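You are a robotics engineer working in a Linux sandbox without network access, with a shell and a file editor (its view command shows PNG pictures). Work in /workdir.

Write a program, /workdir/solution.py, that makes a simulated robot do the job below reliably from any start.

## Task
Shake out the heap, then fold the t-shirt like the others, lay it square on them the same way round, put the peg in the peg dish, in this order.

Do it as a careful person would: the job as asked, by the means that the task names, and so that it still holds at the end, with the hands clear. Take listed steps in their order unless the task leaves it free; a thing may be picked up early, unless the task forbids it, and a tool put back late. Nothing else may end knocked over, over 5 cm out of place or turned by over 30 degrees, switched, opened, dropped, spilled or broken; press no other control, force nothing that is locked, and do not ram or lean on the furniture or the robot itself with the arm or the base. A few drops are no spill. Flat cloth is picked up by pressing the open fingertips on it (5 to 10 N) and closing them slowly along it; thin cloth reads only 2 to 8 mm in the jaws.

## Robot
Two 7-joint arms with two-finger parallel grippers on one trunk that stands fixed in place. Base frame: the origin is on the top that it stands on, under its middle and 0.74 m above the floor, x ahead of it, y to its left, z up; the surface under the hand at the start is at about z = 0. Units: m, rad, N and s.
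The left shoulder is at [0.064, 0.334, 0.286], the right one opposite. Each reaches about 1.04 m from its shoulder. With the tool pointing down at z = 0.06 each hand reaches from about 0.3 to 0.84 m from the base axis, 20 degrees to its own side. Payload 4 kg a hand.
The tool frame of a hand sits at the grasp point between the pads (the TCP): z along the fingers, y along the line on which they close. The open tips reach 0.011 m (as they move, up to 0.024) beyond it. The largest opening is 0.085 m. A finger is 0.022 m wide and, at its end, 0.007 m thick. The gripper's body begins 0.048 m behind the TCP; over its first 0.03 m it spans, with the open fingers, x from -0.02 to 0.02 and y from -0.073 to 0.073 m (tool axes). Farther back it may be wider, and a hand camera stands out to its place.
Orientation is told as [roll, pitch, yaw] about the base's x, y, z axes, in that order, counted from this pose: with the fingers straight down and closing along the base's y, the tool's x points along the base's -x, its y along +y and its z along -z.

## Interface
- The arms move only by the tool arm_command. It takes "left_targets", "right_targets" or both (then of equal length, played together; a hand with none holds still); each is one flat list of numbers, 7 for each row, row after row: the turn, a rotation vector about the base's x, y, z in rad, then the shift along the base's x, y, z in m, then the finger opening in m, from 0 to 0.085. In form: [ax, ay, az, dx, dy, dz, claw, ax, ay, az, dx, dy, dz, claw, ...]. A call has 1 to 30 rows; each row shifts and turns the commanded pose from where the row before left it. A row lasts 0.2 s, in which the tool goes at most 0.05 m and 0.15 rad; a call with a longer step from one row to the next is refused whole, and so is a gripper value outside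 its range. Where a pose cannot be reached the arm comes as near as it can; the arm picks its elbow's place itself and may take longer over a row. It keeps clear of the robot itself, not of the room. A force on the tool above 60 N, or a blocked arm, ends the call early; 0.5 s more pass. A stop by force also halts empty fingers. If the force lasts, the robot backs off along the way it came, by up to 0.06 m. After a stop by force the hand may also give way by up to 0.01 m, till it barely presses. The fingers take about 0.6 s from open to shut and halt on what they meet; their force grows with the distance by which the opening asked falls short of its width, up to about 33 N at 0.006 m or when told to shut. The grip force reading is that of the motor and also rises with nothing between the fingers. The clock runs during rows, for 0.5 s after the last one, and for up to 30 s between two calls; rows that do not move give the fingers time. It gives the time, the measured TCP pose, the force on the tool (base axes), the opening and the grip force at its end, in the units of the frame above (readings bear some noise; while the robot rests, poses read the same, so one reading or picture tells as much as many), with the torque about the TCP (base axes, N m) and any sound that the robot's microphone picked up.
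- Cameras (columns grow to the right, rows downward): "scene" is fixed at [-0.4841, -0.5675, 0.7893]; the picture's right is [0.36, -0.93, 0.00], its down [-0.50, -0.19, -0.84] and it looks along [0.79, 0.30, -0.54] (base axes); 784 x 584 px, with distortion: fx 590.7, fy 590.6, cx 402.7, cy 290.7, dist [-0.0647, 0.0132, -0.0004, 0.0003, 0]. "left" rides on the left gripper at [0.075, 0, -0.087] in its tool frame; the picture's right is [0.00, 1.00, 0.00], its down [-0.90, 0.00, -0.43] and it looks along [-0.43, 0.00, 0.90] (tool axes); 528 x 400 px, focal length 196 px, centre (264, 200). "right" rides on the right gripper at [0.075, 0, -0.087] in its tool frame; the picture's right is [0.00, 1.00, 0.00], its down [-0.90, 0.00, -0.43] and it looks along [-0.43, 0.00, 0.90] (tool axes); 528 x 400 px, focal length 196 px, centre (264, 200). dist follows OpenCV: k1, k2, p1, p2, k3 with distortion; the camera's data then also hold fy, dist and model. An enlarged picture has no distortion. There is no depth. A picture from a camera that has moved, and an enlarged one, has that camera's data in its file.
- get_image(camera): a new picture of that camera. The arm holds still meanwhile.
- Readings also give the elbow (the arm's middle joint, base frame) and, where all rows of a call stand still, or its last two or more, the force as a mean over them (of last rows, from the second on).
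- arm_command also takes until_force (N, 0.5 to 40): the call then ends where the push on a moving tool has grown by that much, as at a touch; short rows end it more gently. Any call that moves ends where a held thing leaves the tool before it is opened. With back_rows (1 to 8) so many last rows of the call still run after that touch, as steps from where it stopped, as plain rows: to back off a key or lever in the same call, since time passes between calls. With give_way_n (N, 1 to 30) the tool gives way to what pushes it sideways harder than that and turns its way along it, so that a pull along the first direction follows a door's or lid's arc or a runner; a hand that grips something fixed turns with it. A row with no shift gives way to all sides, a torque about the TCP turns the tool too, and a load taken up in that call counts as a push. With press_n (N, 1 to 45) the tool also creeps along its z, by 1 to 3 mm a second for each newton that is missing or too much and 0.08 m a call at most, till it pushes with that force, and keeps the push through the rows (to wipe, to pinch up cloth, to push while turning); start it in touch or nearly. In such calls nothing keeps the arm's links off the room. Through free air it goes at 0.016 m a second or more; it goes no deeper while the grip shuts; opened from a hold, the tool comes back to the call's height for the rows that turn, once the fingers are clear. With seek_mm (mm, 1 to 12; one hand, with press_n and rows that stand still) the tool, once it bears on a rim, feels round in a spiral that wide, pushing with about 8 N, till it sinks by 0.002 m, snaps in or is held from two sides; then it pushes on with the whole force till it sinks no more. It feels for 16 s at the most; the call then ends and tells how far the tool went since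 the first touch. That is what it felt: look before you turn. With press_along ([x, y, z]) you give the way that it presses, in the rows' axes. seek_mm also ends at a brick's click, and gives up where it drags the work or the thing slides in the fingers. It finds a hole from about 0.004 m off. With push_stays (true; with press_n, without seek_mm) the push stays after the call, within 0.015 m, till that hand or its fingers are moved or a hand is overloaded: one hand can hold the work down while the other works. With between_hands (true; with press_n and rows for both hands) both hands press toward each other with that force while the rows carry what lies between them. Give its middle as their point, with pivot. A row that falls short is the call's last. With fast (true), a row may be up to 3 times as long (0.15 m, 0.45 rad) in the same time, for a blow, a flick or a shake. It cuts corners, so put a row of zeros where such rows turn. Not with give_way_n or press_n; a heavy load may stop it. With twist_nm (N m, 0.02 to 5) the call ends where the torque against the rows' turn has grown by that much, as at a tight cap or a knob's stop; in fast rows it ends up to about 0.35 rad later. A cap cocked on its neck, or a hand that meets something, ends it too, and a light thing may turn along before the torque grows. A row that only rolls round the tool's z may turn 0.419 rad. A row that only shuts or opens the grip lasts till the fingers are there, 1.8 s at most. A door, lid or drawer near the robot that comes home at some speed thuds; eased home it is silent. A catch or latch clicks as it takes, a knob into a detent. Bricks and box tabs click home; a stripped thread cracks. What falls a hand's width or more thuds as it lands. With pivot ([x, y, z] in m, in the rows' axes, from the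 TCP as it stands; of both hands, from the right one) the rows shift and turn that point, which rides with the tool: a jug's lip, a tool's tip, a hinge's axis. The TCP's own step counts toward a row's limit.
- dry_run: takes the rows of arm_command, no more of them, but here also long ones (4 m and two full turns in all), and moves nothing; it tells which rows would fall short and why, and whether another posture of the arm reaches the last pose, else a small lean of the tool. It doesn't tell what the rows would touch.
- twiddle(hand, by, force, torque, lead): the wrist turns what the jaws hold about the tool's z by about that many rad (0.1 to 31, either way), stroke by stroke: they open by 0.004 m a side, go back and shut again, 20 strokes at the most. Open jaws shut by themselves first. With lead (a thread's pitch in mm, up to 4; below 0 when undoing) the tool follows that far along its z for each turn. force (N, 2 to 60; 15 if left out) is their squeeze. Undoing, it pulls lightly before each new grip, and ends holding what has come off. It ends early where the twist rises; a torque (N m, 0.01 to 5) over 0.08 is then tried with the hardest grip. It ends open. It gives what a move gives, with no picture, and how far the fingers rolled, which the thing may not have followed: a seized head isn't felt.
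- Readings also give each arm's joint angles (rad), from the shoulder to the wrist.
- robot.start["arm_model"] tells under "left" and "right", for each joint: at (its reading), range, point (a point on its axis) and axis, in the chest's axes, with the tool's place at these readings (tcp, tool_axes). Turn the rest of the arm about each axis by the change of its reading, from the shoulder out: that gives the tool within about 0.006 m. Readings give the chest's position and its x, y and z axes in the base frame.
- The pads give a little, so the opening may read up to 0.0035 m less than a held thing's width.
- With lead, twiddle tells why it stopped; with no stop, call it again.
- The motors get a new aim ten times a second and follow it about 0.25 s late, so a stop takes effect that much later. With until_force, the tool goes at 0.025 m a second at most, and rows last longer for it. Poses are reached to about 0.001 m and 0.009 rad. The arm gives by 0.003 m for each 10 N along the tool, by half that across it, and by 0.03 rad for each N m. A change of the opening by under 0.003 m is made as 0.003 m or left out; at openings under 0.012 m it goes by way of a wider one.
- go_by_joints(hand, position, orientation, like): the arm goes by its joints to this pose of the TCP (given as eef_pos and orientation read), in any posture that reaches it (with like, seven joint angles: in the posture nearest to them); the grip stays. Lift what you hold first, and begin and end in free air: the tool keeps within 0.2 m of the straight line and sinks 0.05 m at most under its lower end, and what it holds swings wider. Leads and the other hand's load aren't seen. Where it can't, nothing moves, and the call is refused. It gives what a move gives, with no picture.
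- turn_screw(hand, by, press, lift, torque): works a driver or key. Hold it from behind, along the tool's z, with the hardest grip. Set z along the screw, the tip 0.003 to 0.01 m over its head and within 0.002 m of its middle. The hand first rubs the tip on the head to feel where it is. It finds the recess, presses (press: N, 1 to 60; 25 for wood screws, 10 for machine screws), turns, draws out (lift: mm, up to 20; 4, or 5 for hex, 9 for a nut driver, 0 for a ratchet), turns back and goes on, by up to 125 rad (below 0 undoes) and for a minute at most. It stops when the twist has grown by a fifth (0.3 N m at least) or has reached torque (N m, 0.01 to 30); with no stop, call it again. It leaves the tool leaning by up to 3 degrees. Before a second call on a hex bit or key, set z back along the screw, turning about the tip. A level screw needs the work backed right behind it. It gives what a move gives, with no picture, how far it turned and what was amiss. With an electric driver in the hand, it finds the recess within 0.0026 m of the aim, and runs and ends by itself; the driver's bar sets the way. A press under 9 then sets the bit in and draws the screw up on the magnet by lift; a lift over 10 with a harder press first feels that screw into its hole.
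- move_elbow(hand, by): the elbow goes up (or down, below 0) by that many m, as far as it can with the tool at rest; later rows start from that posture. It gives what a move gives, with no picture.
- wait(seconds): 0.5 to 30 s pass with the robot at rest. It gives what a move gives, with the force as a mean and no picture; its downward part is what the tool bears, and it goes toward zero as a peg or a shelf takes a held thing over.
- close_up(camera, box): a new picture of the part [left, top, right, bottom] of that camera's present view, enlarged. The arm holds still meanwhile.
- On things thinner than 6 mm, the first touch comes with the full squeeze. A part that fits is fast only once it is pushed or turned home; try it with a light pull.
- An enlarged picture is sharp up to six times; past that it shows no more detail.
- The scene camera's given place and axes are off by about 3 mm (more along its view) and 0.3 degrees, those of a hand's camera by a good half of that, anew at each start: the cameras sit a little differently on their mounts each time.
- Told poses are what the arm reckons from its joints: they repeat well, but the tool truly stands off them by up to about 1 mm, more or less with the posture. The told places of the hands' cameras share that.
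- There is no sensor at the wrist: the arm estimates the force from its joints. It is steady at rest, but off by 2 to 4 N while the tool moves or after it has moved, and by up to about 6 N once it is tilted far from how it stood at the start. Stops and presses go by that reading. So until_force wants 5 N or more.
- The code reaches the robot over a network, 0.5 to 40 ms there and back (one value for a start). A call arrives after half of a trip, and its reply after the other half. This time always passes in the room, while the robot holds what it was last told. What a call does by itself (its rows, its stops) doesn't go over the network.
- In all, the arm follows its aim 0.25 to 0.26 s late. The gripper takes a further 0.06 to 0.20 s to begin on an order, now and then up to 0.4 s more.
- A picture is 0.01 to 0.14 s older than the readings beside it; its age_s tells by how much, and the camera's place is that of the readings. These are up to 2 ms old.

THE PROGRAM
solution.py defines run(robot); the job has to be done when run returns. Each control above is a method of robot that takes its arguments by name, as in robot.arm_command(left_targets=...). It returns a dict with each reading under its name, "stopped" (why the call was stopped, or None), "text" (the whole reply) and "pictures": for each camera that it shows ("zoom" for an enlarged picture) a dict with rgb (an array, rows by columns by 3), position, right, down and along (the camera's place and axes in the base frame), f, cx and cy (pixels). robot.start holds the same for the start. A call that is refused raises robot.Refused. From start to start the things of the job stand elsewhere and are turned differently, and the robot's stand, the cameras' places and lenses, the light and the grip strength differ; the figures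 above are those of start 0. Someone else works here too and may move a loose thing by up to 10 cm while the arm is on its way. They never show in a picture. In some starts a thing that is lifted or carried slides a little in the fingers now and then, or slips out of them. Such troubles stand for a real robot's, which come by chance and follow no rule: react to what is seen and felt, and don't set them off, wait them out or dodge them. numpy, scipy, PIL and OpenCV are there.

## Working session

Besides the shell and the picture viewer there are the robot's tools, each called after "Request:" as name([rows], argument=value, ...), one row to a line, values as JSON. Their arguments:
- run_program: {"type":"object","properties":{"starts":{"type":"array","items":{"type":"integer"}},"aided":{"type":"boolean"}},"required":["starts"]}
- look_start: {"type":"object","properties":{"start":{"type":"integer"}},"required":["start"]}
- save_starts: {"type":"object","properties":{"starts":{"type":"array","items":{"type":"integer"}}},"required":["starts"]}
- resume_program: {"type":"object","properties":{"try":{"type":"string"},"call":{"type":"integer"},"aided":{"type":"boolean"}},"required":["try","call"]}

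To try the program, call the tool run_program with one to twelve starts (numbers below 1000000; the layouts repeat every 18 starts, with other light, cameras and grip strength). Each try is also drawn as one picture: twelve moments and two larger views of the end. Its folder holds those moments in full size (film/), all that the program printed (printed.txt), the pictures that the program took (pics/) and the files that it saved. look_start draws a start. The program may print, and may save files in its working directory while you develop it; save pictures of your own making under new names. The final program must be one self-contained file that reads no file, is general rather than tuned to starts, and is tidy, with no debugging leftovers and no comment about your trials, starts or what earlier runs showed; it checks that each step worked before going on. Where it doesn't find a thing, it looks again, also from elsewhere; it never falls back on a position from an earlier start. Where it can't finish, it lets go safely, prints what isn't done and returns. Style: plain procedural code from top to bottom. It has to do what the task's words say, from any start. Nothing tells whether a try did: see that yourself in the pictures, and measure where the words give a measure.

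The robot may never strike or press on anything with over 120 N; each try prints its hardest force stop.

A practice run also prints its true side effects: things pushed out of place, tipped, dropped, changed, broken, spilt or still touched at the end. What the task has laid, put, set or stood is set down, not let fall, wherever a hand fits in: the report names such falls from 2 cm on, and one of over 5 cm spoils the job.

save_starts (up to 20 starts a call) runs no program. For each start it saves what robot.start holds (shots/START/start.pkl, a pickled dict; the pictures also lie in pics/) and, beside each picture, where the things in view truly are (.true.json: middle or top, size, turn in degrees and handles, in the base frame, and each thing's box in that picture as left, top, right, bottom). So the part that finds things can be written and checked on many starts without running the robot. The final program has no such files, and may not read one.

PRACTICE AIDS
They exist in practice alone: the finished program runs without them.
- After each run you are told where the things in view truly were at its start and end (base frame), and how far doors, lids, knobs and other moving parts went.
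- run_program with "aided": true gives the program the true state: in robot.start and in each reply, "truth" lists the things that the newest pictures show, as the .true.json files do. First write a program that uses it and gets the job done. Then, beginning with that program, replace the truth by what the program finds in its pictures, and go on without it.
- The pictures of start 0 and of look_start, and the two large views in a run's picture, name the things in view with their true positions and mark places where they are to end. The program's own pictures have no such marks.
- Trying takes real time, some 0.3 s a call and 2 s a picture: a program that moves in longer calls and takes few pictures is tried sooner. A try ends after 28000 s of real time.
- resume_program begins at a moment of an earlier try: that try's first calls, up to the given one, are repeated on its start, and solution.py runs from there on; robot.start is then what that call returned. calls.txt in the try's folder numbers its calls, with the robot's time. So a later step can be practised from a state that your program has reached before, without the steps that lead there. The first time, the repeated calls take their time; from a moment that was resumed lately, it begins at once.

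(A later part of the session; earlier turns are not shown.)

```bash
cd /workdir; cat src/a_motion.py; cat src/f_job.py
```

```text
import cv2
import numpy as np
from scipy.ndimage import gaussian_filter1d, maximum_filter1d
from scipy.optimize import least_squares
from scipy.spatial.transform import Rotation

HANDS = ('left', 'right')
OTHER = {'left': 'right', 'right': 'left'}
SHOULDER = {'left': np.array([0.06, 0.33, 0.286]), 'right': np.array([0.06, -0.33, 0.286])}
LINKS = (0, 0, 0.4208, 0, 0.3143, 0, 0.3095)
JOINT_LIMITS = np.array([3.05, 2.2, 3.05, 2.53, 3.05, 2.04, 3.05])
ARM_RADII = np.array([0.06, 0.065, 0.07, 0.07, 0.07, 0.06] + [0.047] * 7 + [0.03, 0.02, 0.02, 0.012])
POSTS = np.concatenate([np.linspace([0, 0, 0.03], [-0.19, 0, 0.95], 10)]
                       + [np.linspace(top * [1, 1, 0.1], top, 4) for top in SHOULDER.values()])
OPEN = 0.085

# How firmly a waypoint keeps its lean along and across the jaws' travel, and its yaw.
LOOSE, STEADY, PINCH, AIMED, FIXED = (0.1, 0.1, 0.15), (0.5, 0.25, 2), (8, 0.4, 8), (3, 3, 3), (30, 30, 30)

state = {}


class Setback(Exception):
    """A step did not work out; the job goes on from a fresh look."""


# ---------------------------------------------------------------- arms
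# A pose is [x, y, z, lean x, lean y, yaw, opening]: the hand is yawed, then its tip is leaned toward (lean x, lean y).

def unit(vector):
    return np.asarray(vector, float) / np.linalg.norm(vector)


def across(vector):
    return np.array([-vector[1], vector[0]])


def heading(vector):
    return np.arctan2(vector[1], vector[0])


def turn_of(poses):
    poses = np.reshape(poses, (-1, 7))
    lean = np.c_[poses[:, 4], -poses[:, 3], 0 * poses[:, 3]]
    return Rotation.from_rotvec(lean) * Rotation.from_rotvec(poses[:, 5:6] * [0, 0, 1])


def take_reading(reply):
    state['reply'] = reply
    for hand in HANDS:
        turn = Rotation.from_euler('xyz', reply[hand + '_orientation'])
        tip = turn.apply([0, 0, -1])
        lean = tip[:2] / np.sinc(np.arccos(np.clip(-tip[2], -1, 1)) / np.pi)
        yaw = (Rotation.from_rotvec([lean[1], -lean[0], 0]).inv() * turn).as_rotvec()[2]
        yaw += 2 * np.pi * np.round((state[hand][5] - yaw) / (2 * np.pi))
        state[hand] = np.r_[reply[hand + '_eef_pos'], lean, yaw, state[hand][6]]


def arm_frames(hand, joints):
    """Joint points, joint axes, tool point and tool axes for a batch of joint angles."""
    side = 1 if hand == 'left' else -1
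    x, y, z = np.eye(3)[:, None] + np.zeros((len(joints), 3))
    point = SHOULDER[hand] + 0 * x
    signs = np.array([-side, 1, side, 1, side, 1, side])
    cos, sin = np.cos(joints * signs).T[..., None], np.sin(joints * signs).T[..., None]
    points, axes = [], []
    for i in range(7):
        points.append(point)
        if i % 2:
            axes.append(y)
            x, z = cos[i] * x - sin[i] * z, cos[i] * z + sin[i] * x
        else:
            axes.append(signs[i] * z)
            x, y = cos[i] * x + sin[i] * y, cos[i] * y - sin[i] * x
            point = point + LINKS[i] * z
    return np.stack(points, 1), np.stack(axes, 1), point, np.stack([-x, -y, z], 2)


def arm_spheres(hand, joints, opening):
    points, _, tcp, tool = arm_frames(hand, joints)
    shoulder, elbow, wrist = points[:, 1], points[:, 3], points[:, 5]
    spheres = [shoulder + (elbow - shoulder) * k for k in (0.3, 0.48, 0.6, 0.72, 0.85, 1)]
    spheres += [elbow + (wrist - elbow) * k for k in (0.25, 0.5, 0.75, 1)]
    spheres += [tcp + tool @ np.array(k) for k in ([0, 0, -0.24], [0, 0, -0.17], [0, 0, -0.1], [0.08, 0, -0.1])]
    spheres += [tcp - 0.055 * tool[..., 2] + k * (0.025 + 0.35 * opening[:, None]) * tool[..., 1] for k in (-1, 1)]
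    return np.stack(spheres + [tcp], 1)


def follow(hand, paths):
    """Joint angles with which the arm follows each of a batch of pose paths, moving its joints least."""
    goals = turn_of(paths).as_matrix().reshape(paths.shape[:2] + (3, 3)) * [-1, 1, -1]
    joints = np.tile(state['reply'][hand + '_joint angles'], (len(paths), 1))
    offset = arm_frames(hand, joints[:1])[2] - state[hand][:3]
    course = []
    for k in list(range(paths.shape[1])) + [-1]:
        points, axes, tcp, tool = arm_frames(hand, joints)
        spin = goals[:, k] @ tool.transpose(0, 2, 1)
        spin = spin[:, [2, 0, 1], [1, 2, 0]] - spin[:, [1, 2, 0], [2, 0, 1]]
        error = np.concatenate([paths[:, k, :3] + offset - tcp, 0.15 * spin], 1)
        jacobian = np.concatenate([np.cross(axes, tcp[:, None] - points), 0.3 * axes], 2)
        normal = jacobian.transpose(0, 2, 1) @ jacobian + 3e-4 * np.eye(6)
        joints = joints + (jacobian @ np.linalg.solve(normal, error[..., None]))[..., 0]
        course.append(joints)
    return np.stack(course[:-2] + course[-1:], 1)


def room_clearance(spheres):
    """Gap between each sphere of an arm and the shelf, the neighbouring bench, the walls and the table."""
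    wall, edge = state['corner']
    gaps = [wall + np.interp(spheres[..., 2], [0.05, 0.4], [0.012, -0.02]) - spheres[..., 0],
            spheres[..., 1] - edge + 1.36, spheres[..., 2] + 0.03]
    for low, high in (([wall - 0.365, edge - 0.255, 0.36], [2, 2, 0.38]), ([wall - 0.35, edge - 0.24, 0.38], [2, 2, 0.47]),
                      ([wall - 0.15, edge - 0.24, 0.27], [2, 2, 0.36]), ([wall - 0.5, edge + 0.02, 0], [2, 2, 0.2])):
        outside = np.maximum(low - spheres, spheres - high)
        gaps.append(np.linalg.norm(np.maximum(outside, 0), axis=-1) + np.minimum(outside.max(-1), 0))
    return np.min(gaps, 0) - ARM_RADII


def nearest(spheres, others):
    squares = np.square(others).sum(-1)[:, None] - 2 * spheres @ others.transpose(0, 2, 1)
    return np.sqrt(squares.min(-1) + np.square(spheres).sum(-1) + 1e-9)


def wrists_of(hand, poses):
    """Where the wrist stands from its shoulder."""
    return poses[..., :3] + LINKS[6] * turn_of(poses).apply([0, 0, 1]).reshape(poses.shape[:-1] + (3,)) - SHOULDER[hand]


def strain(hand, paths, others):
    """Residuals that grow where paths come near limits, singular postures, the room or the other arm."""
    joints = follow(hand, paths)
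    count, steps = joints.shape[:2]
    spheres = arm_spheres(hand, joints.reshape(-1, 7), paths[..., 6].ravel()).reshape(count, steps, -1, 3)
    wrist = wrists_of(hand, paths)
    span = np.linalg.norm(wrist, axis=-1)
    arm_gap = nearest(spheres, others) - ARM_RADII
    post_gap = (nearest(spheres, POSTS[None]) - ARM_RADII)[..., 4:]
    excess = [40 * (span - 0.715), 40 * (0.27 - span), 4 * (np.abs(joints) - JOINT_LIMITS + 0.15),
              1.0 * (0.45 - joints[..., 5]), 3 * (0.18 - np.linalg.norm(wrist[..., :2], axis=-1)),
              2 * (np.linalg.norm(paths[..., 3:5], axis=-1) - 1.6), 30 * (0.035 - room_clearance(spheres)),
              30 * (0.09 - arm_gap), 30 * (0.095 - post_gap)]
    motion = np.diff(joints, axis=1, prepend=np.tile(state['reply'][hand + '_joint angles'], (count, 1, 1)))
    outward = wrist[:, -1, :2] / np.linalg.norm(wrist[:, -1, :2], axis=1, keepdims=True)
    elbow = spheres[:, -1, 5, :2] - SHOULDER[hand][:2]
    posture = [2.5 * (outward[:, 0] * elbow[:, 1] - outward[:, 1] * elbow[:, 0] - state['elbow'][hand])]
    parts = [np.maximum(part, 0) for part in excess] + [0.8 * motion] + posture
    return np.concatenate([part.reshape(count, -1) for part in parts], 1), spheres


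def plan(hand, knots, firmness, samples, others):
    """Choose lean and yaw at the knots, as near the wanted ones as the arm and the room allow."""
    places = np.concatenate([k + np.arange(1, n + 1) / n for k, n in enumerate(samples)])
    blend = np.maximum(1 - np.abs(places[:, None] - np.arange(len(knots))), 0)
    cos, sin = np.cos(knots[1:, 5]), np.sin(knots[1:, 5])

    def changed(changes):
        trial = np.tile(knots, (len(changes), 1, 1))
        trial[:, 1:, 3:6] += changes.reshape(len(changes), -1, 3)
        return trial

    def residuals(changes):
        x, y, yaw = changes.reshape(len(changes), -1, 3).transpose(2, 0, 1)
        wanted = np.stack([cos * y - sin * x, cos * x + sin * y, yaw], -1) * firmness
        return np.c_[strain(hand, blend @ changed(changes), others)[0], wanted.reshape(len(changes), -1)]

    def slopes(change):
        values = residuals(change + np.r_[np.zeros((1, len(change))), 0.01 * np.eye(len(change))])
        return (values[1:] - values[0]).T / 0.01

    share = np.where(firmness[:, 1] < 1, np.clip(0.35 + 1.3 * (knots[1:, 2] - 0.3), 0.35, 1), 0)
    leans = [(0, 0, 0)] + [(r * np.cos(a), r * np.sin(a), 0) for r in (0.7, 1.3) for a in np.arange(10) * np.pi / 5]
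    outward = (knots[1:, :3] - SHOULDER[hand]) * [1, 1, 0]
    reaching = np.arange(0, 1.5, 0.05)[:, None, None] * outward / np.linalg.norm(outward, axis=1, keepdims=True)
    spans = np.linalg.norm(wrists_of(hand, changed(reaching)[:, 1:]), axis=-1)
    reaching = reaching[np.argmin(np.maximum(spans, 0.7), axis=0), np.arange(len(outward))]
    guesses = np.array([(np.outer(share, lean) + reaching).ravel() for lean in leans])
    guess = guesses[np.argmin(np.square(residuals(guesses)).sum(1))]
    best = least_squares(lambda change: residuals(change[None])[0], guess, slopes, max_nfev=14, ftol=0.01).x
    knots = changed(best[None])[0]
    return knots, strain(hand, (blend @ knots)[None], others)[1][0]


def to(point=None, z=None, yaw=None, lean=(0, 0), grip=None, firm=LOOSE):
    """A waypoint; what is left out stays as it was at the waypoint before."""
    pose = np.full(7, np.nan)
    if point is not None:
        pose[:len(point)] = point
    for index, value in ((2, z), (slice(3, 5), lean), (5, yaw), (6, grip)):
        if value is not None:
            pose[index] = value
    return pose, firm


def lean_shift(poses):
    """How far leaning hands have to stand off for their shut fingertips to be where those of upright hands would be."""
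    return np.pad(turn_of(poses).apply([0, 0, 0.024]) - [0, 0, 0.024], ((0, 0), (0, 4)))


def route(left=None, right=None, speed=0.5, by_tips=False):
    """Poses, one for each row, that lead the hands, or else their fingertips, through their waypoints together."""
    wishes = {hand: points for hand, points in (('right', right), ('left', left)) if points}
    knots = {}
    for hand, points in wishes.items():
        knots[hand] = [state[hand] - by_tips * lean_shift(state[hand])[0]]
        for pose, _ in points:
            knots[hand].append(np.where(np.isnan(pose), knots[hand][-1], pose))
        knots[hand] = np.array(knots[hand])

    def longest(columns):
        return np.max([np.linalg.norm(np.diff(k[:, columns], axis=0), axis=1) for k in knots.values()], 0)

    samples = np.ceil(np.maximum(longest(slice(0, 3)) / 0.06, longest(slice(5, 6)) / 0.3) + 1.01).astype(int)
    bodies = {hand: arm_spheres(hand, np.array([state['reply'][hand + '_joint angles']]), state[hand][6:])
              for hand in HANDS}
    order = list(wishes)
    if len(order) == 2:
        bodies['left'] = bodies['left'] * 0 + SHOULDER['left']
        order.append('right')
    wanted = dict(knots)
    for step, hand in enumerate(order):
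        if step == 2 and (nearest(bodies['left'], bodies['right']) - ARM_RADII).min() > 0.085:
            break
        firmness = np.array([firm for _, firm in wishes[hand]], float)
        knots[hand], bodies[hand] = plan(hand, wanted[hand], firmness, samples, bodies[OTHER[hand]])
    for hand in wishes:
        if room_clearance(bodies[hand]).min() < min(0.003, room_clearance(bodies[hand][0]).min() - 0.003):
            raise Setback(f'the {hand} arm has no clear way')
    gaps = np.linalg.norm(bodies['left'][:, :, None] - bodies['right'][:, None], axis=-1) - ARM_RADII - ARM_RADII[:, None]
    if gaps.min() < min(0.005, gaps[0].min() - 0.003):
        raise Setback('the arms would meet')
    counts = np.maximum(longest(slice(0, 3)) / (0.2 * np.array(speed)), longest(slice(3, 6)) / np.interp(speed, [0.7, 1], [0.3, 0.41]))
    counts = np.maximum(np.ceil(counts - 0.05), 1).astype(int)
    paths = {hand: np.concatenate([np.linspace(k[i], k[i + 1], n + 1)[1:] for i, n in enumerate(counts)])
             for hand, k in knots.items()}
    return {hand: path + by_tips * lean_shift(path) for hand, path in paths.items()}


def extend(paths, shifts, grips=None):
    """Append rows that shift all the hands alike and may change their opening."""
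    longer = {}
    for hand, path in paths.items():
        rows = np.tile(path[-1], (len(shifts), 1))
        rows[:, :3] += np.cumsum(shifts, axis=0)
        if grips is not None:
            rows[:, 6] = grips
        longer[hand] = np.r_[path, rows]
    return longer


def staying(*hands):
    return {hand: state[hand][None] for hand in hands}


def play(paths):
    """Run the poses on the robot; a call that ends early is a setback."""
    length = len(next(iter(paths.values())))
    for first in range(0, length, 30):
        targets, goals = {}, {}
        for hand, path in paths.items():
            poses = np.r_[[path[first - 1] if first else state[hand]], path[first:first + 30]]
            turns = (turn_of(poses[1:]) * turn_of(poses[:-1]).inv()).as_rotvec()
            targets[hand + '_targets'] = np.c_[turns, np.diff(poses[:, :3], axis=0), poses[1:, 6]].ravel().tolist()
            goals[hand] = poses[-1]
        reply = state['robot'].arm_command(fast=True, **targets)
        state.update(goals)
        take_reading(reply)
        if reply['stopped']:
            raise Setback(reply['stopped'])
        if any(np.linalg.norm(state[hand][:3] - goal[:3]) > 0.025 for hand, goal in goals.items()):
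            raise Setback('a hand fell short')


def move(left=None, right=None, speed=0.5):
    play(route(left, right, speed))


def take_posture(hand, waypoint, like):
    """Go to a waypoint by the joints, so that the elbow ends on a chosen side."""
    pose = waypoint[0]
    state[hand][5] = pose[5]
    angles = turn_of(pose)[0].as_euler('xyz').tolist()
    take_reading(state['robot'].go_by_joints(hand=hand, position=pose[:3].tolist(), orientation=angles, like=like))


def holds(hand):
    return state[hand][6] == 0 and state['reply'][hand + '_grip_width'] > 0.0007


def check_holds(*hands):
    for hand in hands:
        if not holds(hand):
            raise Setback(f'the {hand} hand has no cloth')


def jaw_yaw(hand, point, direction, wanted=None):
    """The yaw that makes the jaws travel along a direction and keeps the wrist far from its stops."""
    if wanted is None:
        wanted = heading(np.asarray(point)[:2] - SHOULDER[hand][:2]) + np.pi - 0.5 * (hand == 'left')
    yaw = heading(direction) + np.pi / 2
    return yaw + np.pi * np.round((wanted - yaw) / np.pi)




# ---------------------------------------------------------------- the job

BAND_FLAW, FOLDED_FLAW, CREASES = 0.032, 0.023, 0.0012
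PEG_GRIP = 0.028


def look():
    """A picture of the shirt on the table and the shirt's patch in its plan."""
    picture = overview()
    cloth = points_of(shirt_mask(picture))
    if len(cloth) < 1000:
        take_off_pile()
        raise Setback('the shirt was not on the table')
    picture = enlarge('right', picture, cloth)
    return picture, shirt_mask(picture)


def open_diagonal(picture, mask, border, collar, corner):
    """Open a shirt that lies folded from shoulder to hem, as a book is opened: by the flap on top."""
    cloth = points_of(mask)
    far_end = end_of(cloth, unit([1, 1]))
    flap = find_flap(picture, mask, border[corner], far_end)
    near = cloth[np.linalg.norm(cloth - border[corner], axis=1) < 0.06]
    tip = end_of(near, unit(collar[1] - across(collar[1])), 0.035)
    if flap is None:
        return lay_open(along_shoulder(border, collar, -1, 0.175), tip, 0.595, 0.085)
    if on_shirt(collar, flap)[1] > -0.25:
        return lay_open(along_shoulder(border, collar, -1, 0.093), tip, FOLD_SPAN)
    hem = bare_hem(border, collar, corner, flap)
    if hem is None:
        return hang_again('left', along_shoulder(border, collar, -1, 0.16), collar)
    log('SEE flap span', np.linalg.norm(far_end - hem))
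    return lay_open(far_end, hem, np.linalg.norm(far_end - hem) + 0.005, 0.04)


def advance():
    """Look at the shirt and do the next thing that it needs. Once it is folded, returns its axis, border, length and logo."""
    picture, mask = look()
    border, cloth = outline_of(mask), points_of(mask)
    by_corner = state.pop('by_corner', False)
    collar = (find_collar(border) or find_half_collar(border, state['layings'] > 0)) if state['setbacks'] < 3 else None
    log('SEE area', round(len(cloth) * CELL ** 2, 3), 'collar', collar)
    if collar and collar[1][1] < -0.35:
        logo = find_logo(picture, 0.022, mask)
        axis, length, flaw = folded_shape(border, collar)
        log('SEE logo', logo is not None and on_shirt(axis, logo), 'shape', axis, length, flaw)
        if flaw < 0.08:
            log('SEE band', [edges_at(axis, border, a * length) for a in (0.12, 0.3, 0.5, 0.7, 0.88)], on_shirt(axis, collar[0]))
        if logo is not None and max(flaw, abs(length - FOLDED_LENGTH)) < FOLDED_FLAW:
            return axis, border, length, on_shirt(axis, logo)
        if logo is not None and max(flaw, abs(length - SHIRT_LENGTH)) < BAND_FLAW:
            return fold_in_half(axis, length, border)
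        corner = find_hem_corner(border, collar)
        if corner is not None and collar[1][0] > 0.4 and border[corner, 0] > cloth[:, 0].max() - 0.12:
            return open_diagonal(picture, mask, border, collar, corner)
        if corner is not None:
            folded_under = on_shirt(collar, border)[:, 1].min() > -0.22
            shoulder = along_shoulder(border, collar, -1, 0.06 if folded_under else SHOULDER_LINE)
            hem = None if folded_under else square_hem(border, collar, corner)
            log('SEE corner', on_shirt(collar, border[corner]), 'shoulder', shoulder, 'hem', hem, 'neck', shows_neckline(picture, collar))
            if hem is not None and (logo is not None or shows_neckline(picture, collar)):
                return fold_sides(shoulder, hem)
            if state['layings'] < 5:
                return lay_open(shoulder, inside(border, corner + (15 if folded_under else 40)) if hem is None else hem, FOLD_SPAN)
    if collar and len(cloth) * CELL ** 2 > 0.17:
        shoulders = [along_shoulder(border, collar, side, 0.16) for side in (1, -1)]
        return hang_again('left', min(shoulders, key=lambda spot: spot[0]), collar)
    corners = [spot for spot in loose_corners(border, cloth) if not on_tray(*spot, 0.05)]
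    if len(cloth) * CELL ** 2 < 0.06 or not corners:
        take_heap()
        return draw_out('right', 0.58)
    spot = corners[state['setbacks'] % len(corners)]
    cuffs = [other for other in corners if other[0] < cloth[:, 0].max() - 0.07 and np.linalg.norm(other - spot) > 0.3]
    if by_corner and cuffs:
        return hang_again('left', max(cuffs, key=lambda other: np.linalg.norm(other - spot)))
    hang_again('left' if spot[1] > work_middle() + 0.2 else 'right', spot)
    state['by_corner'] = True


def put_down():
    """Lay whatever the hands still hold on the table and open them."""
    holding = [hand for hand in HANDS if holds(hand) and state[hand][2] > 0.11]
    try:
        if len(holding) == 2 and state['left'][1] > state['right'][1] + 0.4:
            span = np.linalg.norm(state['left'][:2] - state['right'][:2])
            y = work_middle() + min(span / 2, 0.28)
            play(carry(span, [(0.3, y, 0.45), (0.5, y, 0.05)], 0.35))
        elif holding:
            hand, free = holding[-1], OTHER[holding[-1]]
            points = [to(z=0.45, lean=None), to([0.33, work_middle()], z=0.55), to([0.48, work_middle()], z=0.04, firm=STEADY)]
            if len(holding) == 2:
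                let_go(free)
            move(**{hand: points, free: [rising(free), parked(free), parked(free)]})
    finally:
        let_go(*(hand for hand in HANDS if state[hand][6] < 0.03))


def view_tray(ahead=0.0):
    """Look down on the tray, or on what stands ahead of it, with the right hand's camera."""
    wall, edge = state['corner']
    view = to([wall - 0.62 + ahead, edge - 1.08, 0.42], yaw=np.pi, lean=(0.1, 0), grip=OPEN, firm=AIMED)
    move(left=[rising('left'), parked('left')], right=[rising('right'), view], speed=0.7)
    return photograph('right')


def square_on_pile(pile, pile_length, logo):
    """Whether the shirt lies smooth on the pile, within its edges and with its logo at the expected place."""
    picture = view_tray()
    mask = stack_mask(picture, PILE_TOP + 0.01)
    seen = find_logo(picture, PILE_TOP + 0.022, mask)
    if seen is None:
        return False
    down, sideways = on_shirt(pile, outline_of(mask)).T
    beyond = max(np.abs(sideways).max() - PILE_HALF, down.max() - pile_length, -down.min())
    creases = crease_area(enlarge('right', picture, points_of(mask)), pile)
    log('SEE placed', on_shirt(pile, seen) - logo, 'extent', np.array([down.min(), down.max() - pile_length, sideways.min(), sideways.max()]), creases)
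    return max(beyond, *np.abs(on_shirt(pile, seen) - logo)) < 0.025 and creases < CREASES * max(state['placings'] / 2, 1)


def take_off_pile():
    """Lift a shirt that lies badly off the pile and draw it out on the table again."""
    cloth = points_of(stack_mask(view_tray(), PILE_TOP))
    if len(cloth) < 1000:
        raise Setback('the pile is not in sight')
    pinch({'right': (cloth.mean(0), 2.2)}, 0.07, PILE_TOP)
    move(right=[to(z=0.3), to(cloth.mean(0) + [0.1, 0], z=0.65)], speed=0.3)
    check_holds('right')
    draw_out('right', 0.58)


def stack_shirt():
    """One step toward the folded shirt on the pile; tells whether it is there."""
    holding = [hand for hand in HANDS if holds(hand)]
    if state['setbacks'] == 1 and len(holding) == 1 and state[holding[0]][2] > 0.45:
        let_go(OTHER[holding[0]])
        draw_out(holding[0], 0.78)
    put_down()
    if not advance():
        return False
    pile, pile_length = find_pile(view_tray())
    log('PILE', pile, pile_length)
    folded = advance()
    if not folded:
        return False
    axis, border, length, logo = folded
    front = (pile_length - length) / 2
    lift_folded(axis, border)
    state['placings'] += 1
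    lay_on_pile(pile, front)
    if square_on_pile(pile, pile_length, logo + [front, 0]):
        return True
    log('NOT SQUARE')
    take_off_pile()
    return False


def put_peg_away():
    """Take the peg across its width and set it down along the middle of the dish; tells whether it lies there."""
    put_down()
    peg, dish = find_peg_and_dish(view_tray(0.26))
    if peg is None or dish is None:
        raise Setback('the peg or its dish is not in sight')
    if lies_in(peg, dish):
        return True
    yaw = jaw_yaw('right', peg[0], across(peg[1]))
    for attempt in range(4):
        move(right=[to(peg[0], z=0.12, yaw=yaw, grip=0.05, firm=AIMED)])
        aimed, (peg, _) = peg[0], find_peg_and_dish(photograph('right'))
        if peg is None:
            raise Setback('the peg is not in sight')
        yaw = jaw_yaw('right', peg[0], across(peg[1]), yaw)
        if np.linalg.norm(peg[0] - aimed) < 0.02:
            break
    paths = route(right=[to(peg[0], z=0.07, yaw=yaw, firm=FIXED), to(z=PEG_GRIP, firm=FIXED)], speed=[0.3, 0.15])
    play(extend(paths, np.zeros((5, 3)), [0.05, 0.02, 0, 0, 0]))
    yaw = jaw_yaw('right', dish[0], across(dish[1]))
    move(right=[to(z=0.12, firm=AIMED), to(dish[0], yaw=yaw, firm=AIMED)], speed=0.3)
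    log('SEE peg', peg, 'dish', dish, state['reply']['right_grip_width'])
    if state['reply']['right_grip_width'] < 0.007:
        raise Setback('the peg is not in the jaws')
    dish = find_peg_and_dish(photograph('right'))[1] or dish
    paths = route(right=[to(dish[0], z=0.07, firm=FIXED), to(z=PEG_GRIP + 0.005, firm=FIXED)], speed=[0.3, 0.1])
    play(extend(paths, np.outer([0, 0, 0, 0, 0.03, 0.05], [0, 0, 1]), [0, 0.03, 0.03, 0.03, 0.03, 0.03]))


def survey():
    """Find the corner of the room, from which the shelf and the walls are reckoned, and the pile on its tray."""
    corner = find_room_corner(state['robot'].start['pictures']['left'])
    yaw = np.pi / 2 + 0.4 * (state['setbacks'] % 3)
    move(left=[to([0.36, 0.0, 0.36], yaw=yaw, firm=AIMED)], right=[to([0.36, -0.5, 0.36], yaw=2.2, firm=STEADY)], speed=0.7)
    if corner is None:
        corner = find_room_corner(photograph('left'))
    if corner is None:
        raise Setback('the corner of the room is not in sight')
    state['corner'] = corner
    return find_pile(view_tray(0.08 * (state['setbacks'] % 3)))


def withdraw():
    """Set down what the hands hold and lift them clear."""
    put_down()
    move(**{hand: [rising(hand), parked(hand)] for hand in HANDS})
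    return True


def keep_at(step, seconds):
    """Repeat a step till it reports success, its time is up or it keeps going wrong."""
    deadline, state['setbacks'] = state['reply']['t'] + seconds, 0
    while state['reply']['t'] < deadline and state['setbacks'] < 10:
        try:
            if step():
                return True
            state['setbacks'] = 0
        except (Setback, ValueError, state['robot'].Refused) as trouble:
            print('Looking again:', trouble)
            state['setbacks'] += 1
    return False


def run(robot):
    state.update(robot=robot, corner=np.array([0.63, 0.42]), elbow={'left': -0.06, 'right': 0}, layings=0, placings=0)
    for hand in HANDS:
        state[hand] = np.array([0, 0, 0, 0, 0, 1.0, OPEN])
    take_reading(robot.start)
    for step, seconds, undone in ((survey, 40, 'the whole job, as the work place was not recognised'),
                                  (stack_shirt, 900, 'the shirt is not folded on the pile and the peg is not in its dish'),
                                  (put_peg_away, 150, 'the peg is not in its dish')):
        if not keep_at(step, seconds):
            keep_at(withdraw, 30)
            print('Not done:', undone)
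            return
    print('The shirt lies folded on the pile and the peg is in its dish.')
```

```bash
cd /workdir; cat src/c_unfold.py; cat dev/t12.py; cat dev/x4.py; cat dev/main3.py; cat dev/x.sh; cat dev/t15.py
```

```text
# ---------------------------------------------------------------- handling cloth

def shelf_edge():
    return state['corner'][1] - 0.255


def work_middle():
    """The y of the middle of the free table between the shelf and the tray."""
    return state['corner'][1] - 0.58


def parked(hand):
    if hand == 'left':
        return to([0.19, min(shelf_edge() - 0.11, 0.12), 0.38], yaw=2.0, lean=(-0.25, 0.2), grip=OPEN, firm=STEADY)
    return to([0.3, -0.6, 0.4], yaw=2.4, grip=OPEN, firm=STEADY)


def settle_left_elbow():
    """Swing the elbow of the parked left arm back to the side away from the shelf, if it has drifted."""
    least = 1.35 if state['corner'][0] < 0.71 else 0.3
    if not least < state['reply']['left_joint angles'][0] < 2.15:
        take_posture('left', parked('left'), [1.74, 0.26, 0.97, 1.49, -0.24, 1.83, 0.36])


def on_tray(x, y, margin=0.0):
    return (x < state['tray'][0] + margin) & (y < state['tray'][1] + margin)


def beside_shelf(point):
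    """Where a hand can come down or go up on its way to or from a point of the table."""
    return [point[0], min(point[1], shelf_edge() - 0.1)]


def shirt_mask(picture, z=0.005):
    wall, edge = state['corner']
    rgb = plan_view(picture, z)
    cloth = colour_mask(rgb, 'blue') | grown(colour_mask(rgb, 'yellow'), 1) & (PLAN_Y > state['tray'][1])
    return largest_blob(cloth & ~on_tray(PLAN_X - 0.02, PLAN_Y) & (PLAN_Y < edge) & (PLAN_X > wall - 0.8))


def rising(hand):
    """A waypoint clear of the table, of the shelf and of the foot of the other arm."""
    x, y, z = state[hand][:3]
    if hand == 'left' and y < SHOULDER['right'][1] + 0.1 and x < 0.24:
        return to([0.34, y], z=max(z, 0.2), lean=None)
    return to(beside_shelf([x, y]), z=max(z, 0.16), lean=None)


def overview():
    """Look down on the free table with the right hand's camera."""
    view = to([0.33, work_middle(), 0.5], yaw=np.pi, lean=(0.14, 0), grip=OPEN, firm=AIMED)
    state['elbow']['right'] = 0
    move(left=[rising('left'), parked('left')], right=[rising('right'), view], speed=0.7)
    settle_left_elbow()
    if abs(state['reply']['right_joint angles'][0] - 0.3) > 1.3:
        take_posture('right', view, [0.65, 0.05, 0, 1.25, 0, 1.8, -0.62])
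    return photograph('right')


def tip_reach(opening):
    """How far the fingertips stand beyond the TCP."""
    return 0.0571 * np.sqrt(1 - ((opening / 2 - 0.005) / 0.0571) ** 2) - 0.0328


def pinch(spots, opening=0.06, floor=0.0, leans=None, anchors=None):
    """Press the open fingertips on flat cloth and close them slowly along it. spots: hand -> (point, yaw).

    With anchors, the fingertip on that side of each hand stays where it is and the other one does all the travel."""
    points = {}
    for hand, (point, yaw) in spots.items():
        tips = point + np.outer([-1, 1], [-np.sin(yaw), np.cos(yaw)]) * opening / 2
        if floor < PILE_TOP and on_tray(*tips.T, 0.015).any():
            raise Setback('the spot to pinch lies too near the tray')
        lean, firmness = (leans[hand], AIMED) if leans else ((0, 0), STEADY)
        points[hand] = [to(beside_shelf(point), z=floor + 0.15, yaw=yaw, lean=lean, grip=opening, firm=firmness),
                        to(point, z=floor + 0.06, lean=lean, firm=PINCH), to(z=floor + 0.035, lean=lean, firm=PINCH)]
    paths = extend(route(speed=[0.7, 0.4, 0.15], **points), np.zeros((3, 3)))
    for path in paths.values():
        lean = np.linalg.norm(path[-1, 3:5])
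        path[-3:, 2] = floor + tip_reach(opening) * np.cos(lean) + 0.011 * np.sin(lean) + np.array([0.004, 0, 0])
    play(paths)
    grips = np.r_[np.arange(opening - 0.012, 0.011, -0.012), 0, 0, 0, 0]
    rises = np.diff(tip_reach(np.r_[opening, opening, grips[:-1]]))
    rises[-4:] = [0.0006, -0.0012, 0.0012, 0.0012]
    paths = extend(staying(*spots), np.outer(rises, [0, 0, 1]), grips)
    for hand, way in (anchors or {}).items():
        paths[hand][1:, :2] += np.outer((opening - np.maximum(grips, 0.014)) / 2, way)
    try:
        play(paths)
    except Setback:  # the robot may take the easing of the fingertips for a lost grip
        reached = max(state['reply'][hand + '_grip_width'] for hand in spots)
        play({hand: path[path[:, 6] < reached] for hand, path in paths.items()})
    check_holds(*spots)


def let_go(*hands):
    if not hands:
        return
    paths = extend(staying(*hands), np.outer([0.001, 0.001, 0.001], [0, 0, 1]), 0.05)
    for hand, path in paths.items():
        back = turn_of(path[-1]).apply([0, 0, 0.025])[0]
        paths[hand] = extend({hand: path}, [back, back])[hand]
    play(paths)


def shaken(paths, times=2):
    return extend(paths, np.outer([0, -0.09] + [0.09, -0.09] * times + [0.05, 0.04, 0], [0, 0, 1]))


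def take_heap():
    """Take the crumpled shirt by its top with the right hand."""
    for height in (0.095, 0.05, 0):
        cloth = points_of(shirt_mask(overview(), 0.05))
        if len(cloth) < 1000:
            raise Setback('the shirt is not in sight')
        point = cloth[np.argmin(np.linalg.norm(cloth - cloth.mean(0), axis=1))]
        yaw = jaw_yaw('right', point, across(point - SHOULDER['right'][:2]))
        if height == 0:
            return pinch({'right': (point, yaw)})
        paths = route(right=[to(point, z=0.2, yaw=yaw, firm=STEADY), to(z=height, firm=PINCH)], speed=[0.7, 0.3])
        play(extend(paths, np.outer([0, 0.001, 0.001, 0.001, 0.001], [0, 0, 1]), [OPEN, 0, 0, 0, 0]))
        if holds('right'):
            return


def take_lowest_tip(hand, longest):
    """Shake the shirt from one hand, trail its lowest end on the table and pinch that with the other hand.

    Returns the length of the cloth between the two grips."""
    free, side, middle = OTHER[hand], 1 if hand == 'left' else -1, work_middle()
    start = np.array([0.47, middle - 0.13 * side])
    end = np.array([0.27, middle + 0.22]) if hand == 'left' else np.array([0.36, middle - 0.27])
    way = unit(end - start)
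    yaw = heading(start - SHOULDER[hand][:2]) + np.pi
    halfway = (np.array(beside_shelf(state[hand])) + start) / 2
    waypoints = {hand: [rising(hand), to(halfway, z=0.45, yaw=yaw), to(start, z=longest + 0.1)],
                 free: [rising(free), parked(free), parked(free)]}
    paths = route(speed=0.55, **waypoints)
    shake = shaken({hand: paths[hand]})[hand]
    play({hand: shake, free: extend(paths, np.zeros((len(shake) - len(paths[free]), 3)))[free]})
    check_holds(hand)
    if free == 'left':
        settle_left_elbow()
    low = longest - np.linalg.norm(end - start)
    view = start + 0.05 * way + 0.1 * unit(SHOULDER[free][:2] - start)
    outward = unit(view - SHOULDER[free][:2])
    view = to(view, z=0.36, yaw=heading(outward) + np.pi, lean=0.3 * outward, firm=STEADY)
    waypoints = {hand: [to(z=longest), to((start + end) / 2, z=(longest + low) / 2), to(end, z=low, firm=(1, 1, 2))],
                 free: [parked(free), parked(free), view]}
    move(speed=[0.25, 0.35, 0.35], **waypoints)
    while True:
        cloth = points_of(shirt_mask(photograph(free)))
        behind = (end - cloth) @ way
        if len(cloth) > 200 and behind.max() > 0.13:
            break
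        if state[hand][2] < 0.1:
            raise Setback('no end of the shirt trails on the table')
        end = end + 0.06 * way
        move(speed=0.3, **{hand: [to(end, z=max(state[hand][2] - 0.17, 0.06), lean=None, firm=STEADY)]})
    tip = end_of(cloth, -way)
    length = 0.73 * state[hand][2] + np.linalg.norm(tip - end)
    pinch({free: (tip, jaw_yaw(free, tip, across(way)))})
    return length


def carry(span, stations, speed, ahead=0.0, lower=0.0):
    """Poses that take the edge held between the hands, kept along y, through stations of the left hand.

    The right hand may keep ahead of the left one and, high up, lower than it; it never overstretches the cloth."""
    turned = state['right'][5] + np.pi / 2 - heading(state['left'] - state['right'])
    yaws = {'left': np.pi / 2, 'right': np.pi / 2 if turned < np.pi + 0.4 else 1.5 * np.pi}
    waypoints = {}
    for hand in HANDS:
        waypoints[hand] = []
        for x, y, z in stations:
            if hand == 'right':
                x, y, z = max(x + ahead, np.interp(z, [0.4, 0.6], [0.18, 0.33])), y - span, z - lower * (z > 0.15)
            waypoints[hand].append(to([x, y, z], yaw=yaws[hand], firm=LOOSE if z > 0.1 else STEADY))
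        if state['left'][2] < 0.1:
            waypoints[hand].insert(0, rising(hand))
    paths = route(speed=speed, **waypoints)
    left, right = ((paths[hand] - lean_shift(paths[hand]))[:, :3] for hand in HANDS)
    paths['right'][:, 1] += np.maximum(np.linalg.norm(left - right, axis=1) - span - 0.005, 0)
    return paths


def lay_out(span, depth, spare=0.0, lower=0.0):
    """Shake the shirt stretched between the hands and draw it out over the table, away from the robot.

    A spare width of cloth next to the hands is folded back on top; what still does not fit is tucked under in front."""
    far = min(state['corner'][0] - 0.08, 0.61)
    near = max(far + spare - depth - 0.02, 0.14)
    tucked = max(depth + near - far - spare, 0)
    high = shelf_edge() - 0.03
    low = max(work_middle() - (0.28 if span < 0.65 else 0.31) + span, high)
    hanging = [(0.26, high - 0.04, depth * 0.7 + 0.1), (near + tucked + 0.01, high, depth + 0.1)]
    play(shaken(carry(span, hanging, 0.45, lower=lower), 2 if spare else 1))
    check_holds(*HANDS)
    top = near + depth - tucked
    stations = [(near + tucked, high, depth + 0.01), (near, high, depth - tucked), (top - 0.25, high, 0.25),
                (far - 0.02, (2 * low + high) / 3, 0.04 + spare), (far - spare, low, 0.03)]
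    play(carry(span, stations, 0.3, lower=lower))
    check_holds(*HANDS)
    let_go(*HANDS)


def draw_out(hand, longest):
    """Change hands to the lowest tip till the grips lie far apart, then lay the shirt out between them."""
    state['layings'] = 0
    for attempt in range(4):
        length = take_lowest_tip(hand, longest)
        if longest > 0.7 and length > 0.57:
            break
        let_go(hand)
        hand, longest = OTHER[hand], 0.78
    log('SEE length', length)
    lay_out(min(length + 0.01, 0.77), 0.45)


def pinch_pair(left, right, opening=0.06):
    """Pinch a spot with each hand, the jaws travelling across the line between them."""
    pinch({'left': (left, jaw_yaw('left', left, across(left - right), np.pi / 2)),
           'right': (right, jaw_yaw('right', right, across(left - right)))}, opening)


def lay_open(shoulder, hem, span, beyond=0.0):
    """Lift the shirt by a line along one side, so far beyond the fold line, and lay it out again, which turns it over.

    The hem is held lower than the shoulder, so that its hanging corner swings clear of the tray."""
    state['layings'] += 1
    pinch_pair(shoulder, hem)
    lay_out(span, FOLDED_HALF + beyond + SLEEVE_REACH, beyond, 0.04)


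def hang_again(hand, spot, collar=None):
    """Lift the shirt by one spot and draw it out anew. A shoulder is taken so that its collar will not hang inward."""
    yaw = jaw_yaw(hand, spot, across(spot - SHOULDER[hand][:2]))
    if collar:
        astray = (heading(collar[0] - spot) + 1.4 - yaw + np.pi) % (2 * np.pi) - np.pi
        yaw += np.clip(astray - np.clip(astray, -0.25, 0.25), -1.9, 1.5)
    pinch({hand: (spot, yaw)})
    draw_out(hand, 0.78)
import sys,os; sys.path.insert(0,'/workdir/dev')
s=open('/workdir/dev/m4.py').read(); exec(s[:s.index('def main(robot)')])
PILES.update({6:(0.342,-0.58,-1.7),2:(0.351,-0.614,4.4),7:(0.341,-0.652,-1)})
def main(robot):
    begin(robot); overview(); A=np.array; wall,edge=state['corner']
    ax=(A([min(wall-0.085,0.6)-0.16,shelf_edge()-0.26]),A([0,-1.0]))
    attempt(lift_folded,ax,on_table(ax,[[0.085,-0.147],[0.085,0.147]]))
    x,y,t=PILES[n]; t=np.radians(t); pile=(A([x,y]),A([-np.cos(t),-np.sin(t)]))
    inner=play; out=[]
    def play2(p):
        if any(np.linalg.norm(np.diff(v[:,:3],axis=0),axis=1).max()>0.1 for v in p.values()):
            for h in HANDS:
                dense=np.concatenate([np.linspace(a,b,5)[1:] for a,b in zip(np.r_[[state[h]],p[h][:-1]],p[h])])
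                q=follow(h,dense[None])[0][3::4]; d=np.diff(np.r_[[state['reply'][h+'_joint angles']],q],axis=0)
                sys.stdout.write(f"{n:2d} {h[0]} {(100*abs(d).max(1)).astype(int)} j{''.join(map(str,abs(d).argmax(1)+1))} step={np.linalg.norm(np.diff(np.r_[[state[h]],p[h]][:,:3],axis=0),axis=1).max():.3f} lean {state[h][3:5].round(1)} {p[h][1,3:5].round(1)} {p[h][-2,3:5].round(1)} x={p[h][-3,0]:.2f}\n")
        inner(p)
    globals()['play']=play2
    attempt(lay_on_pile,pile,0.0); view_tray()
run(Mock(n,globals()))
os.system("grep -A12 -E 'EXC' log.txt; grep BAD log.txt | cut -c1-150")
CASES = {90: ('030_start90', 42, (np.array([0.333, -0.667]), np.array([-1, 0.02])), 0.353),
         99: ('030_start99', 61, (np.array([0.259, -0.65]), np.array([-1, -0.008])), 0.358)}
def peek(pile):
    p = view_tray(); m = stack_mask(p, PILE_TOP + 0.01); d, s = on_shirt(pile, outline_of(m)).T
    logo = find_logo(p, PILE_TOP + 0.022, m)
    log('PLACED', np.array([d.min(), d.max(), s.min(), s.max()]), logo is not None and on_shirt(pile, logo))
    enlarge('right', p, on_table(pile, [[-0.08, -0.18], [-0.08, 0.18], [0.4, -0.18], [0.4, 0.18]]))
def sweep_off(reach=0.04, inner=sweep_off, **ways):
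    if reach > 0.05: globals()['transfer'] = 1; transfer_pic()
    inner(reach, **ways)
def transfer_pic(): main_pic = photograph('right'); cv2.imwrite(f"q{DEV['n']:03d}_hand.jpg", cv2.copyMakeBorder(cv2.resize(main_pic['rgb'][..., ::-1], (574, 434)), 150, 0, 210, 0, 0))
def main(robot):
    global FLAW
    FLAW = 0.05
    folder, n, pile, pile_length = CASES[START]
    restore(robot, folder, n); DEV['snap'] = 'lift_folded>call|lay_on_pile>call'
    for k in range(3):
        folded = advance()
        if folded: break
    else: return
    lift_folded(*folded[:2]); lay_on_pile(pile, (pile_length - folded[2]) / 2); peek(pile)
def timed(name, limit):
    inner = globals()[name]
    def outer(*a, **k):
        if state['reply']['t'] > limit: raise Stop('NOT SQ TIME')
        return inner(*a, **k)
    globals()[name] = outer
def main(robot):
    for name, limit in (('hang_again', 250), ('take_heap', 250), ('lay_open', 290), ('take_off_pile', 300)): timed(name, limit)
    DEV['snap'] = 'lay_on_pile>call|lift_folded>call'
    try: real_run(robot)
    except Stop as e: log(str(e))
#!/bin/bash
cd /workdir; ./mk.sh src/a_motion.py src/b_vision.py src/c_unfold.py src/d_fold.py src/f_job.py dev/hook.py dev/$1.py; echo "VAR = ${2:-0}" >> solution.py
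exec(open('/workdir/dev/ev.py').read())
import json,re
ims=[];nm=[]
for R,n in (('033_start90',67),('034_start115',69),('034_start114',94),('035_start127',117),('035_start135',101),('035_start143',87)):
  for k in (n,n+2):
    d=f'/workdir/runs/{R}'; J=json.load(open(sorted(glob.glob(d+'/pics/*scene.json'))[0])); st=pickle.load(open(f'{d}/s{k+1:03d}.st','rb'))
    im=np.array(Image.open(glob.glob(f'{d}/q{k:03d}*')[0])); im=np.clip(im*1.35,0,255).astype('u1'); Rm=np.array([J['right'],J['down'],J['along']])
    P=lambda p:cv2.projectPoints((np.array(p,float)-J['position'])@Rm.T,np.zeros(3),np.zeros(3),np.array([[J['f'],0,J['cx']],[0,J.get('fy',J['f']),J['cy']],[0,0,1]]),np.array(J.get('dist',[0]*5),float))[0].round().astype(int)
    l,r=((st[h]-lean_shift(st[h])[0])[:3]-[0,0,0.024] for h in HANDS); u=unit(l-r); m=(l+r)/2
    if k==n: cv2.polylines(im,[P([m+0.14*u,m+0.14*u-[0,0,0.275],m-0.14*u-[0,0,0.275],m-0.14*u])],True,(255,0,0))
    else:
        b=np.r_[across(u[:2]),0]; m[2]=0.055
        for t in (0.05,0.1,0.15,0.2): cv2.polylines(im,[P([m+0.14*u+b*(t+0.06),m-0.14*u+b*(t+0.06)])],True,(255,255*(t==0.15),0))
    for p in P([l,r]): cv2.circle(im,tuple(p[0]),3,(0,255,0),-1)
    ims.append(im[170:584,334:784]); nm.append(R[4:]+str(k))
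sheet(ims,4,'/workdir/v/a.png',480,nm)
```

```bash
cd /workdir; cat dev/hook.py; ls tries 2>/dev/null | tail -20; ls; nproc
```

```text
# ---- development harness
import time, pickle, os, re, sys, traceback
np.set_printoptions(precision=3, suppress=True, linewidth=220)
DEV = dict(n=0, t0=time.time(), cpu=time.process_time())
START = int(re.findall(r'start(\d+)', os.getcwd())[0]) if re.findall(r'start(\d+)', os.getcwd()) else -1
def log(*a):
    with open('log.txt', 'a') as f: f.write(' '.join(str(x) for x in a) + '\n')
def where():
    return '>'.join(f.name for f in traceback.extract_stack() if (f.name in globals() or f.name == 'call') and f.name not in ('where', 'run', 'real_run', 'main', 'play', 'move'))
class Spy:
    def __init__(self, robot): self.robot = robot; self.start = robot.start; self.Refused = robot.Refused
    def __getattr__(self, name):
        def call(**kw):
            cpu = time.process_time() - DEV['cpu']
            r = getattr(self.robot, name)(**kw); DEV['n'] += 1; n = DEV['n']
            head = f"#{n} [{time.time()-DEV['t0']:.0f}s t={r.get('t', 0):.1f} cpu={cpu:.2f}] {name} {where()[:-5]}"
            T = next((t for t in r.get('truth') or [] if isinstance(t, dict) and 'lies_open' in t), None)
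            if name in ('get_image', 'close_up'):
                log(head, *(['\n     T', {k: v for k, v in T.items() if k not in ('box', 'name', 'corners')}] if T else []))
                p = r['pictures']['zoom' if name == 'close_up' else kw['camera']]
                pickle.dump(dict(p, truth=T, corner=state['corner'], poses={h: state[h].copy() for h in HANDS}), open(f"p{n:03d}_{('x>x>'+where()).split('>')[-3]}_{kw['camera']}{'z' if name == 'close_up' else ''}.pkl", 'wb'))
            elif 'left_eef_pos' in r:
                hs = [h for h in HANDS if h + '_targets' in kw or kw.get('hand') == h]
                rows = len(kw.get(hs[0] + '_targets', [])) // 7 if hs else 0
                log(head, f"rows={rows} stop={r['stopped']}", *[f"\n     {h[0]} {np.array(r[h+'_eef_pos'])} o={Rotation.from_euler('xyz', r[h+'_orientation']).apply([0,0,-1])[:2].round(2)} F={r[h+'_wrist_force']} w={r[h+'_grip_width']} f={r[h+'_finger_force']} q={np.round(r[h+'_joint angles'], 2)}" for h in hs])
                for k, v in r.items():
                    if k not in ('stopped', 'text', 't', 'truth', 'pictures') and not k.startswith(('left_', 'right_', 'chest')) and 'allow a turn' not in k: log('     !!', k, v)
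            pickle.dump({k: v for k, v in state.items() if k not in ('robot', 'reply')}, open(f's{n:03d}.st', 'wb'))
            DEV['cpu'] = time.process_time()
            if name == 'arm_command' and DEV.get('snap') and re.search(DEV['snap'], where()):
                DEV['n'] += 1; p = self.robot.get_image(camera='scene')['pictures']['scene']
                cv2.imwrite(f"q{n:03d}_{where().split('>')[-2]}.jpg", p['rgb'][..., ::-1])
                pickle.dump({k: v for k, v in state.items() if k not in ('robot', 'reply')}, open(f's{n+1:03d}.st', 'wb'))
            return r
        return call
def restore(robot, folder, n):
    state.update(pickle.load(open(f'/workdir/runs/{folder}/s{n:03d}.st', 'rb')), robot=robot); DEV['n'] = n
    r = robot.start if 'left_joint angles' in robot.start else robot.wait(seconds=0.5)
    take_reading(r)
def print(*a):
    if a[0] == 'Looking again:': log('SETBACK', *a[1:], traceback.format_exc() if isinstance(a[1], ValueError) else '')
    else: log('SEE END', *a)
def take_reading(reply, inner=take_reading):
    inner(reply)
    pickle.dump({k: v for k, v in state.items() if k not in ('robot', 'reply')}, open(f"s{DEV['n']:03d}.st", 'wb'))
class Stop(Exception): pass
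real_run = run
def begin(robot):
    state.update(robot=robot, corner=np.array([0.63, 0.42]), elbow={'left': -0.06, 'right': 0}, layings=0, placings=0)
    for hand in HANDS: state[hand] = np.array([0, 0, 0, 0, 0, 1.0, OPEN])
    take_reading(robot.start)
    return keep_at(survey, 40)
def run(robot):
    try: main(Spy(robot))
    except Exception: log('EXC', traceback.format_exc())
dev
mk.sh
pics
runs
shots
solution.py
src
src_v1
src_v2
src_v3
src_v4
src_v5
src_v6
src_v6b
src_v7
src_v8
src_v9
start0
v
2
```

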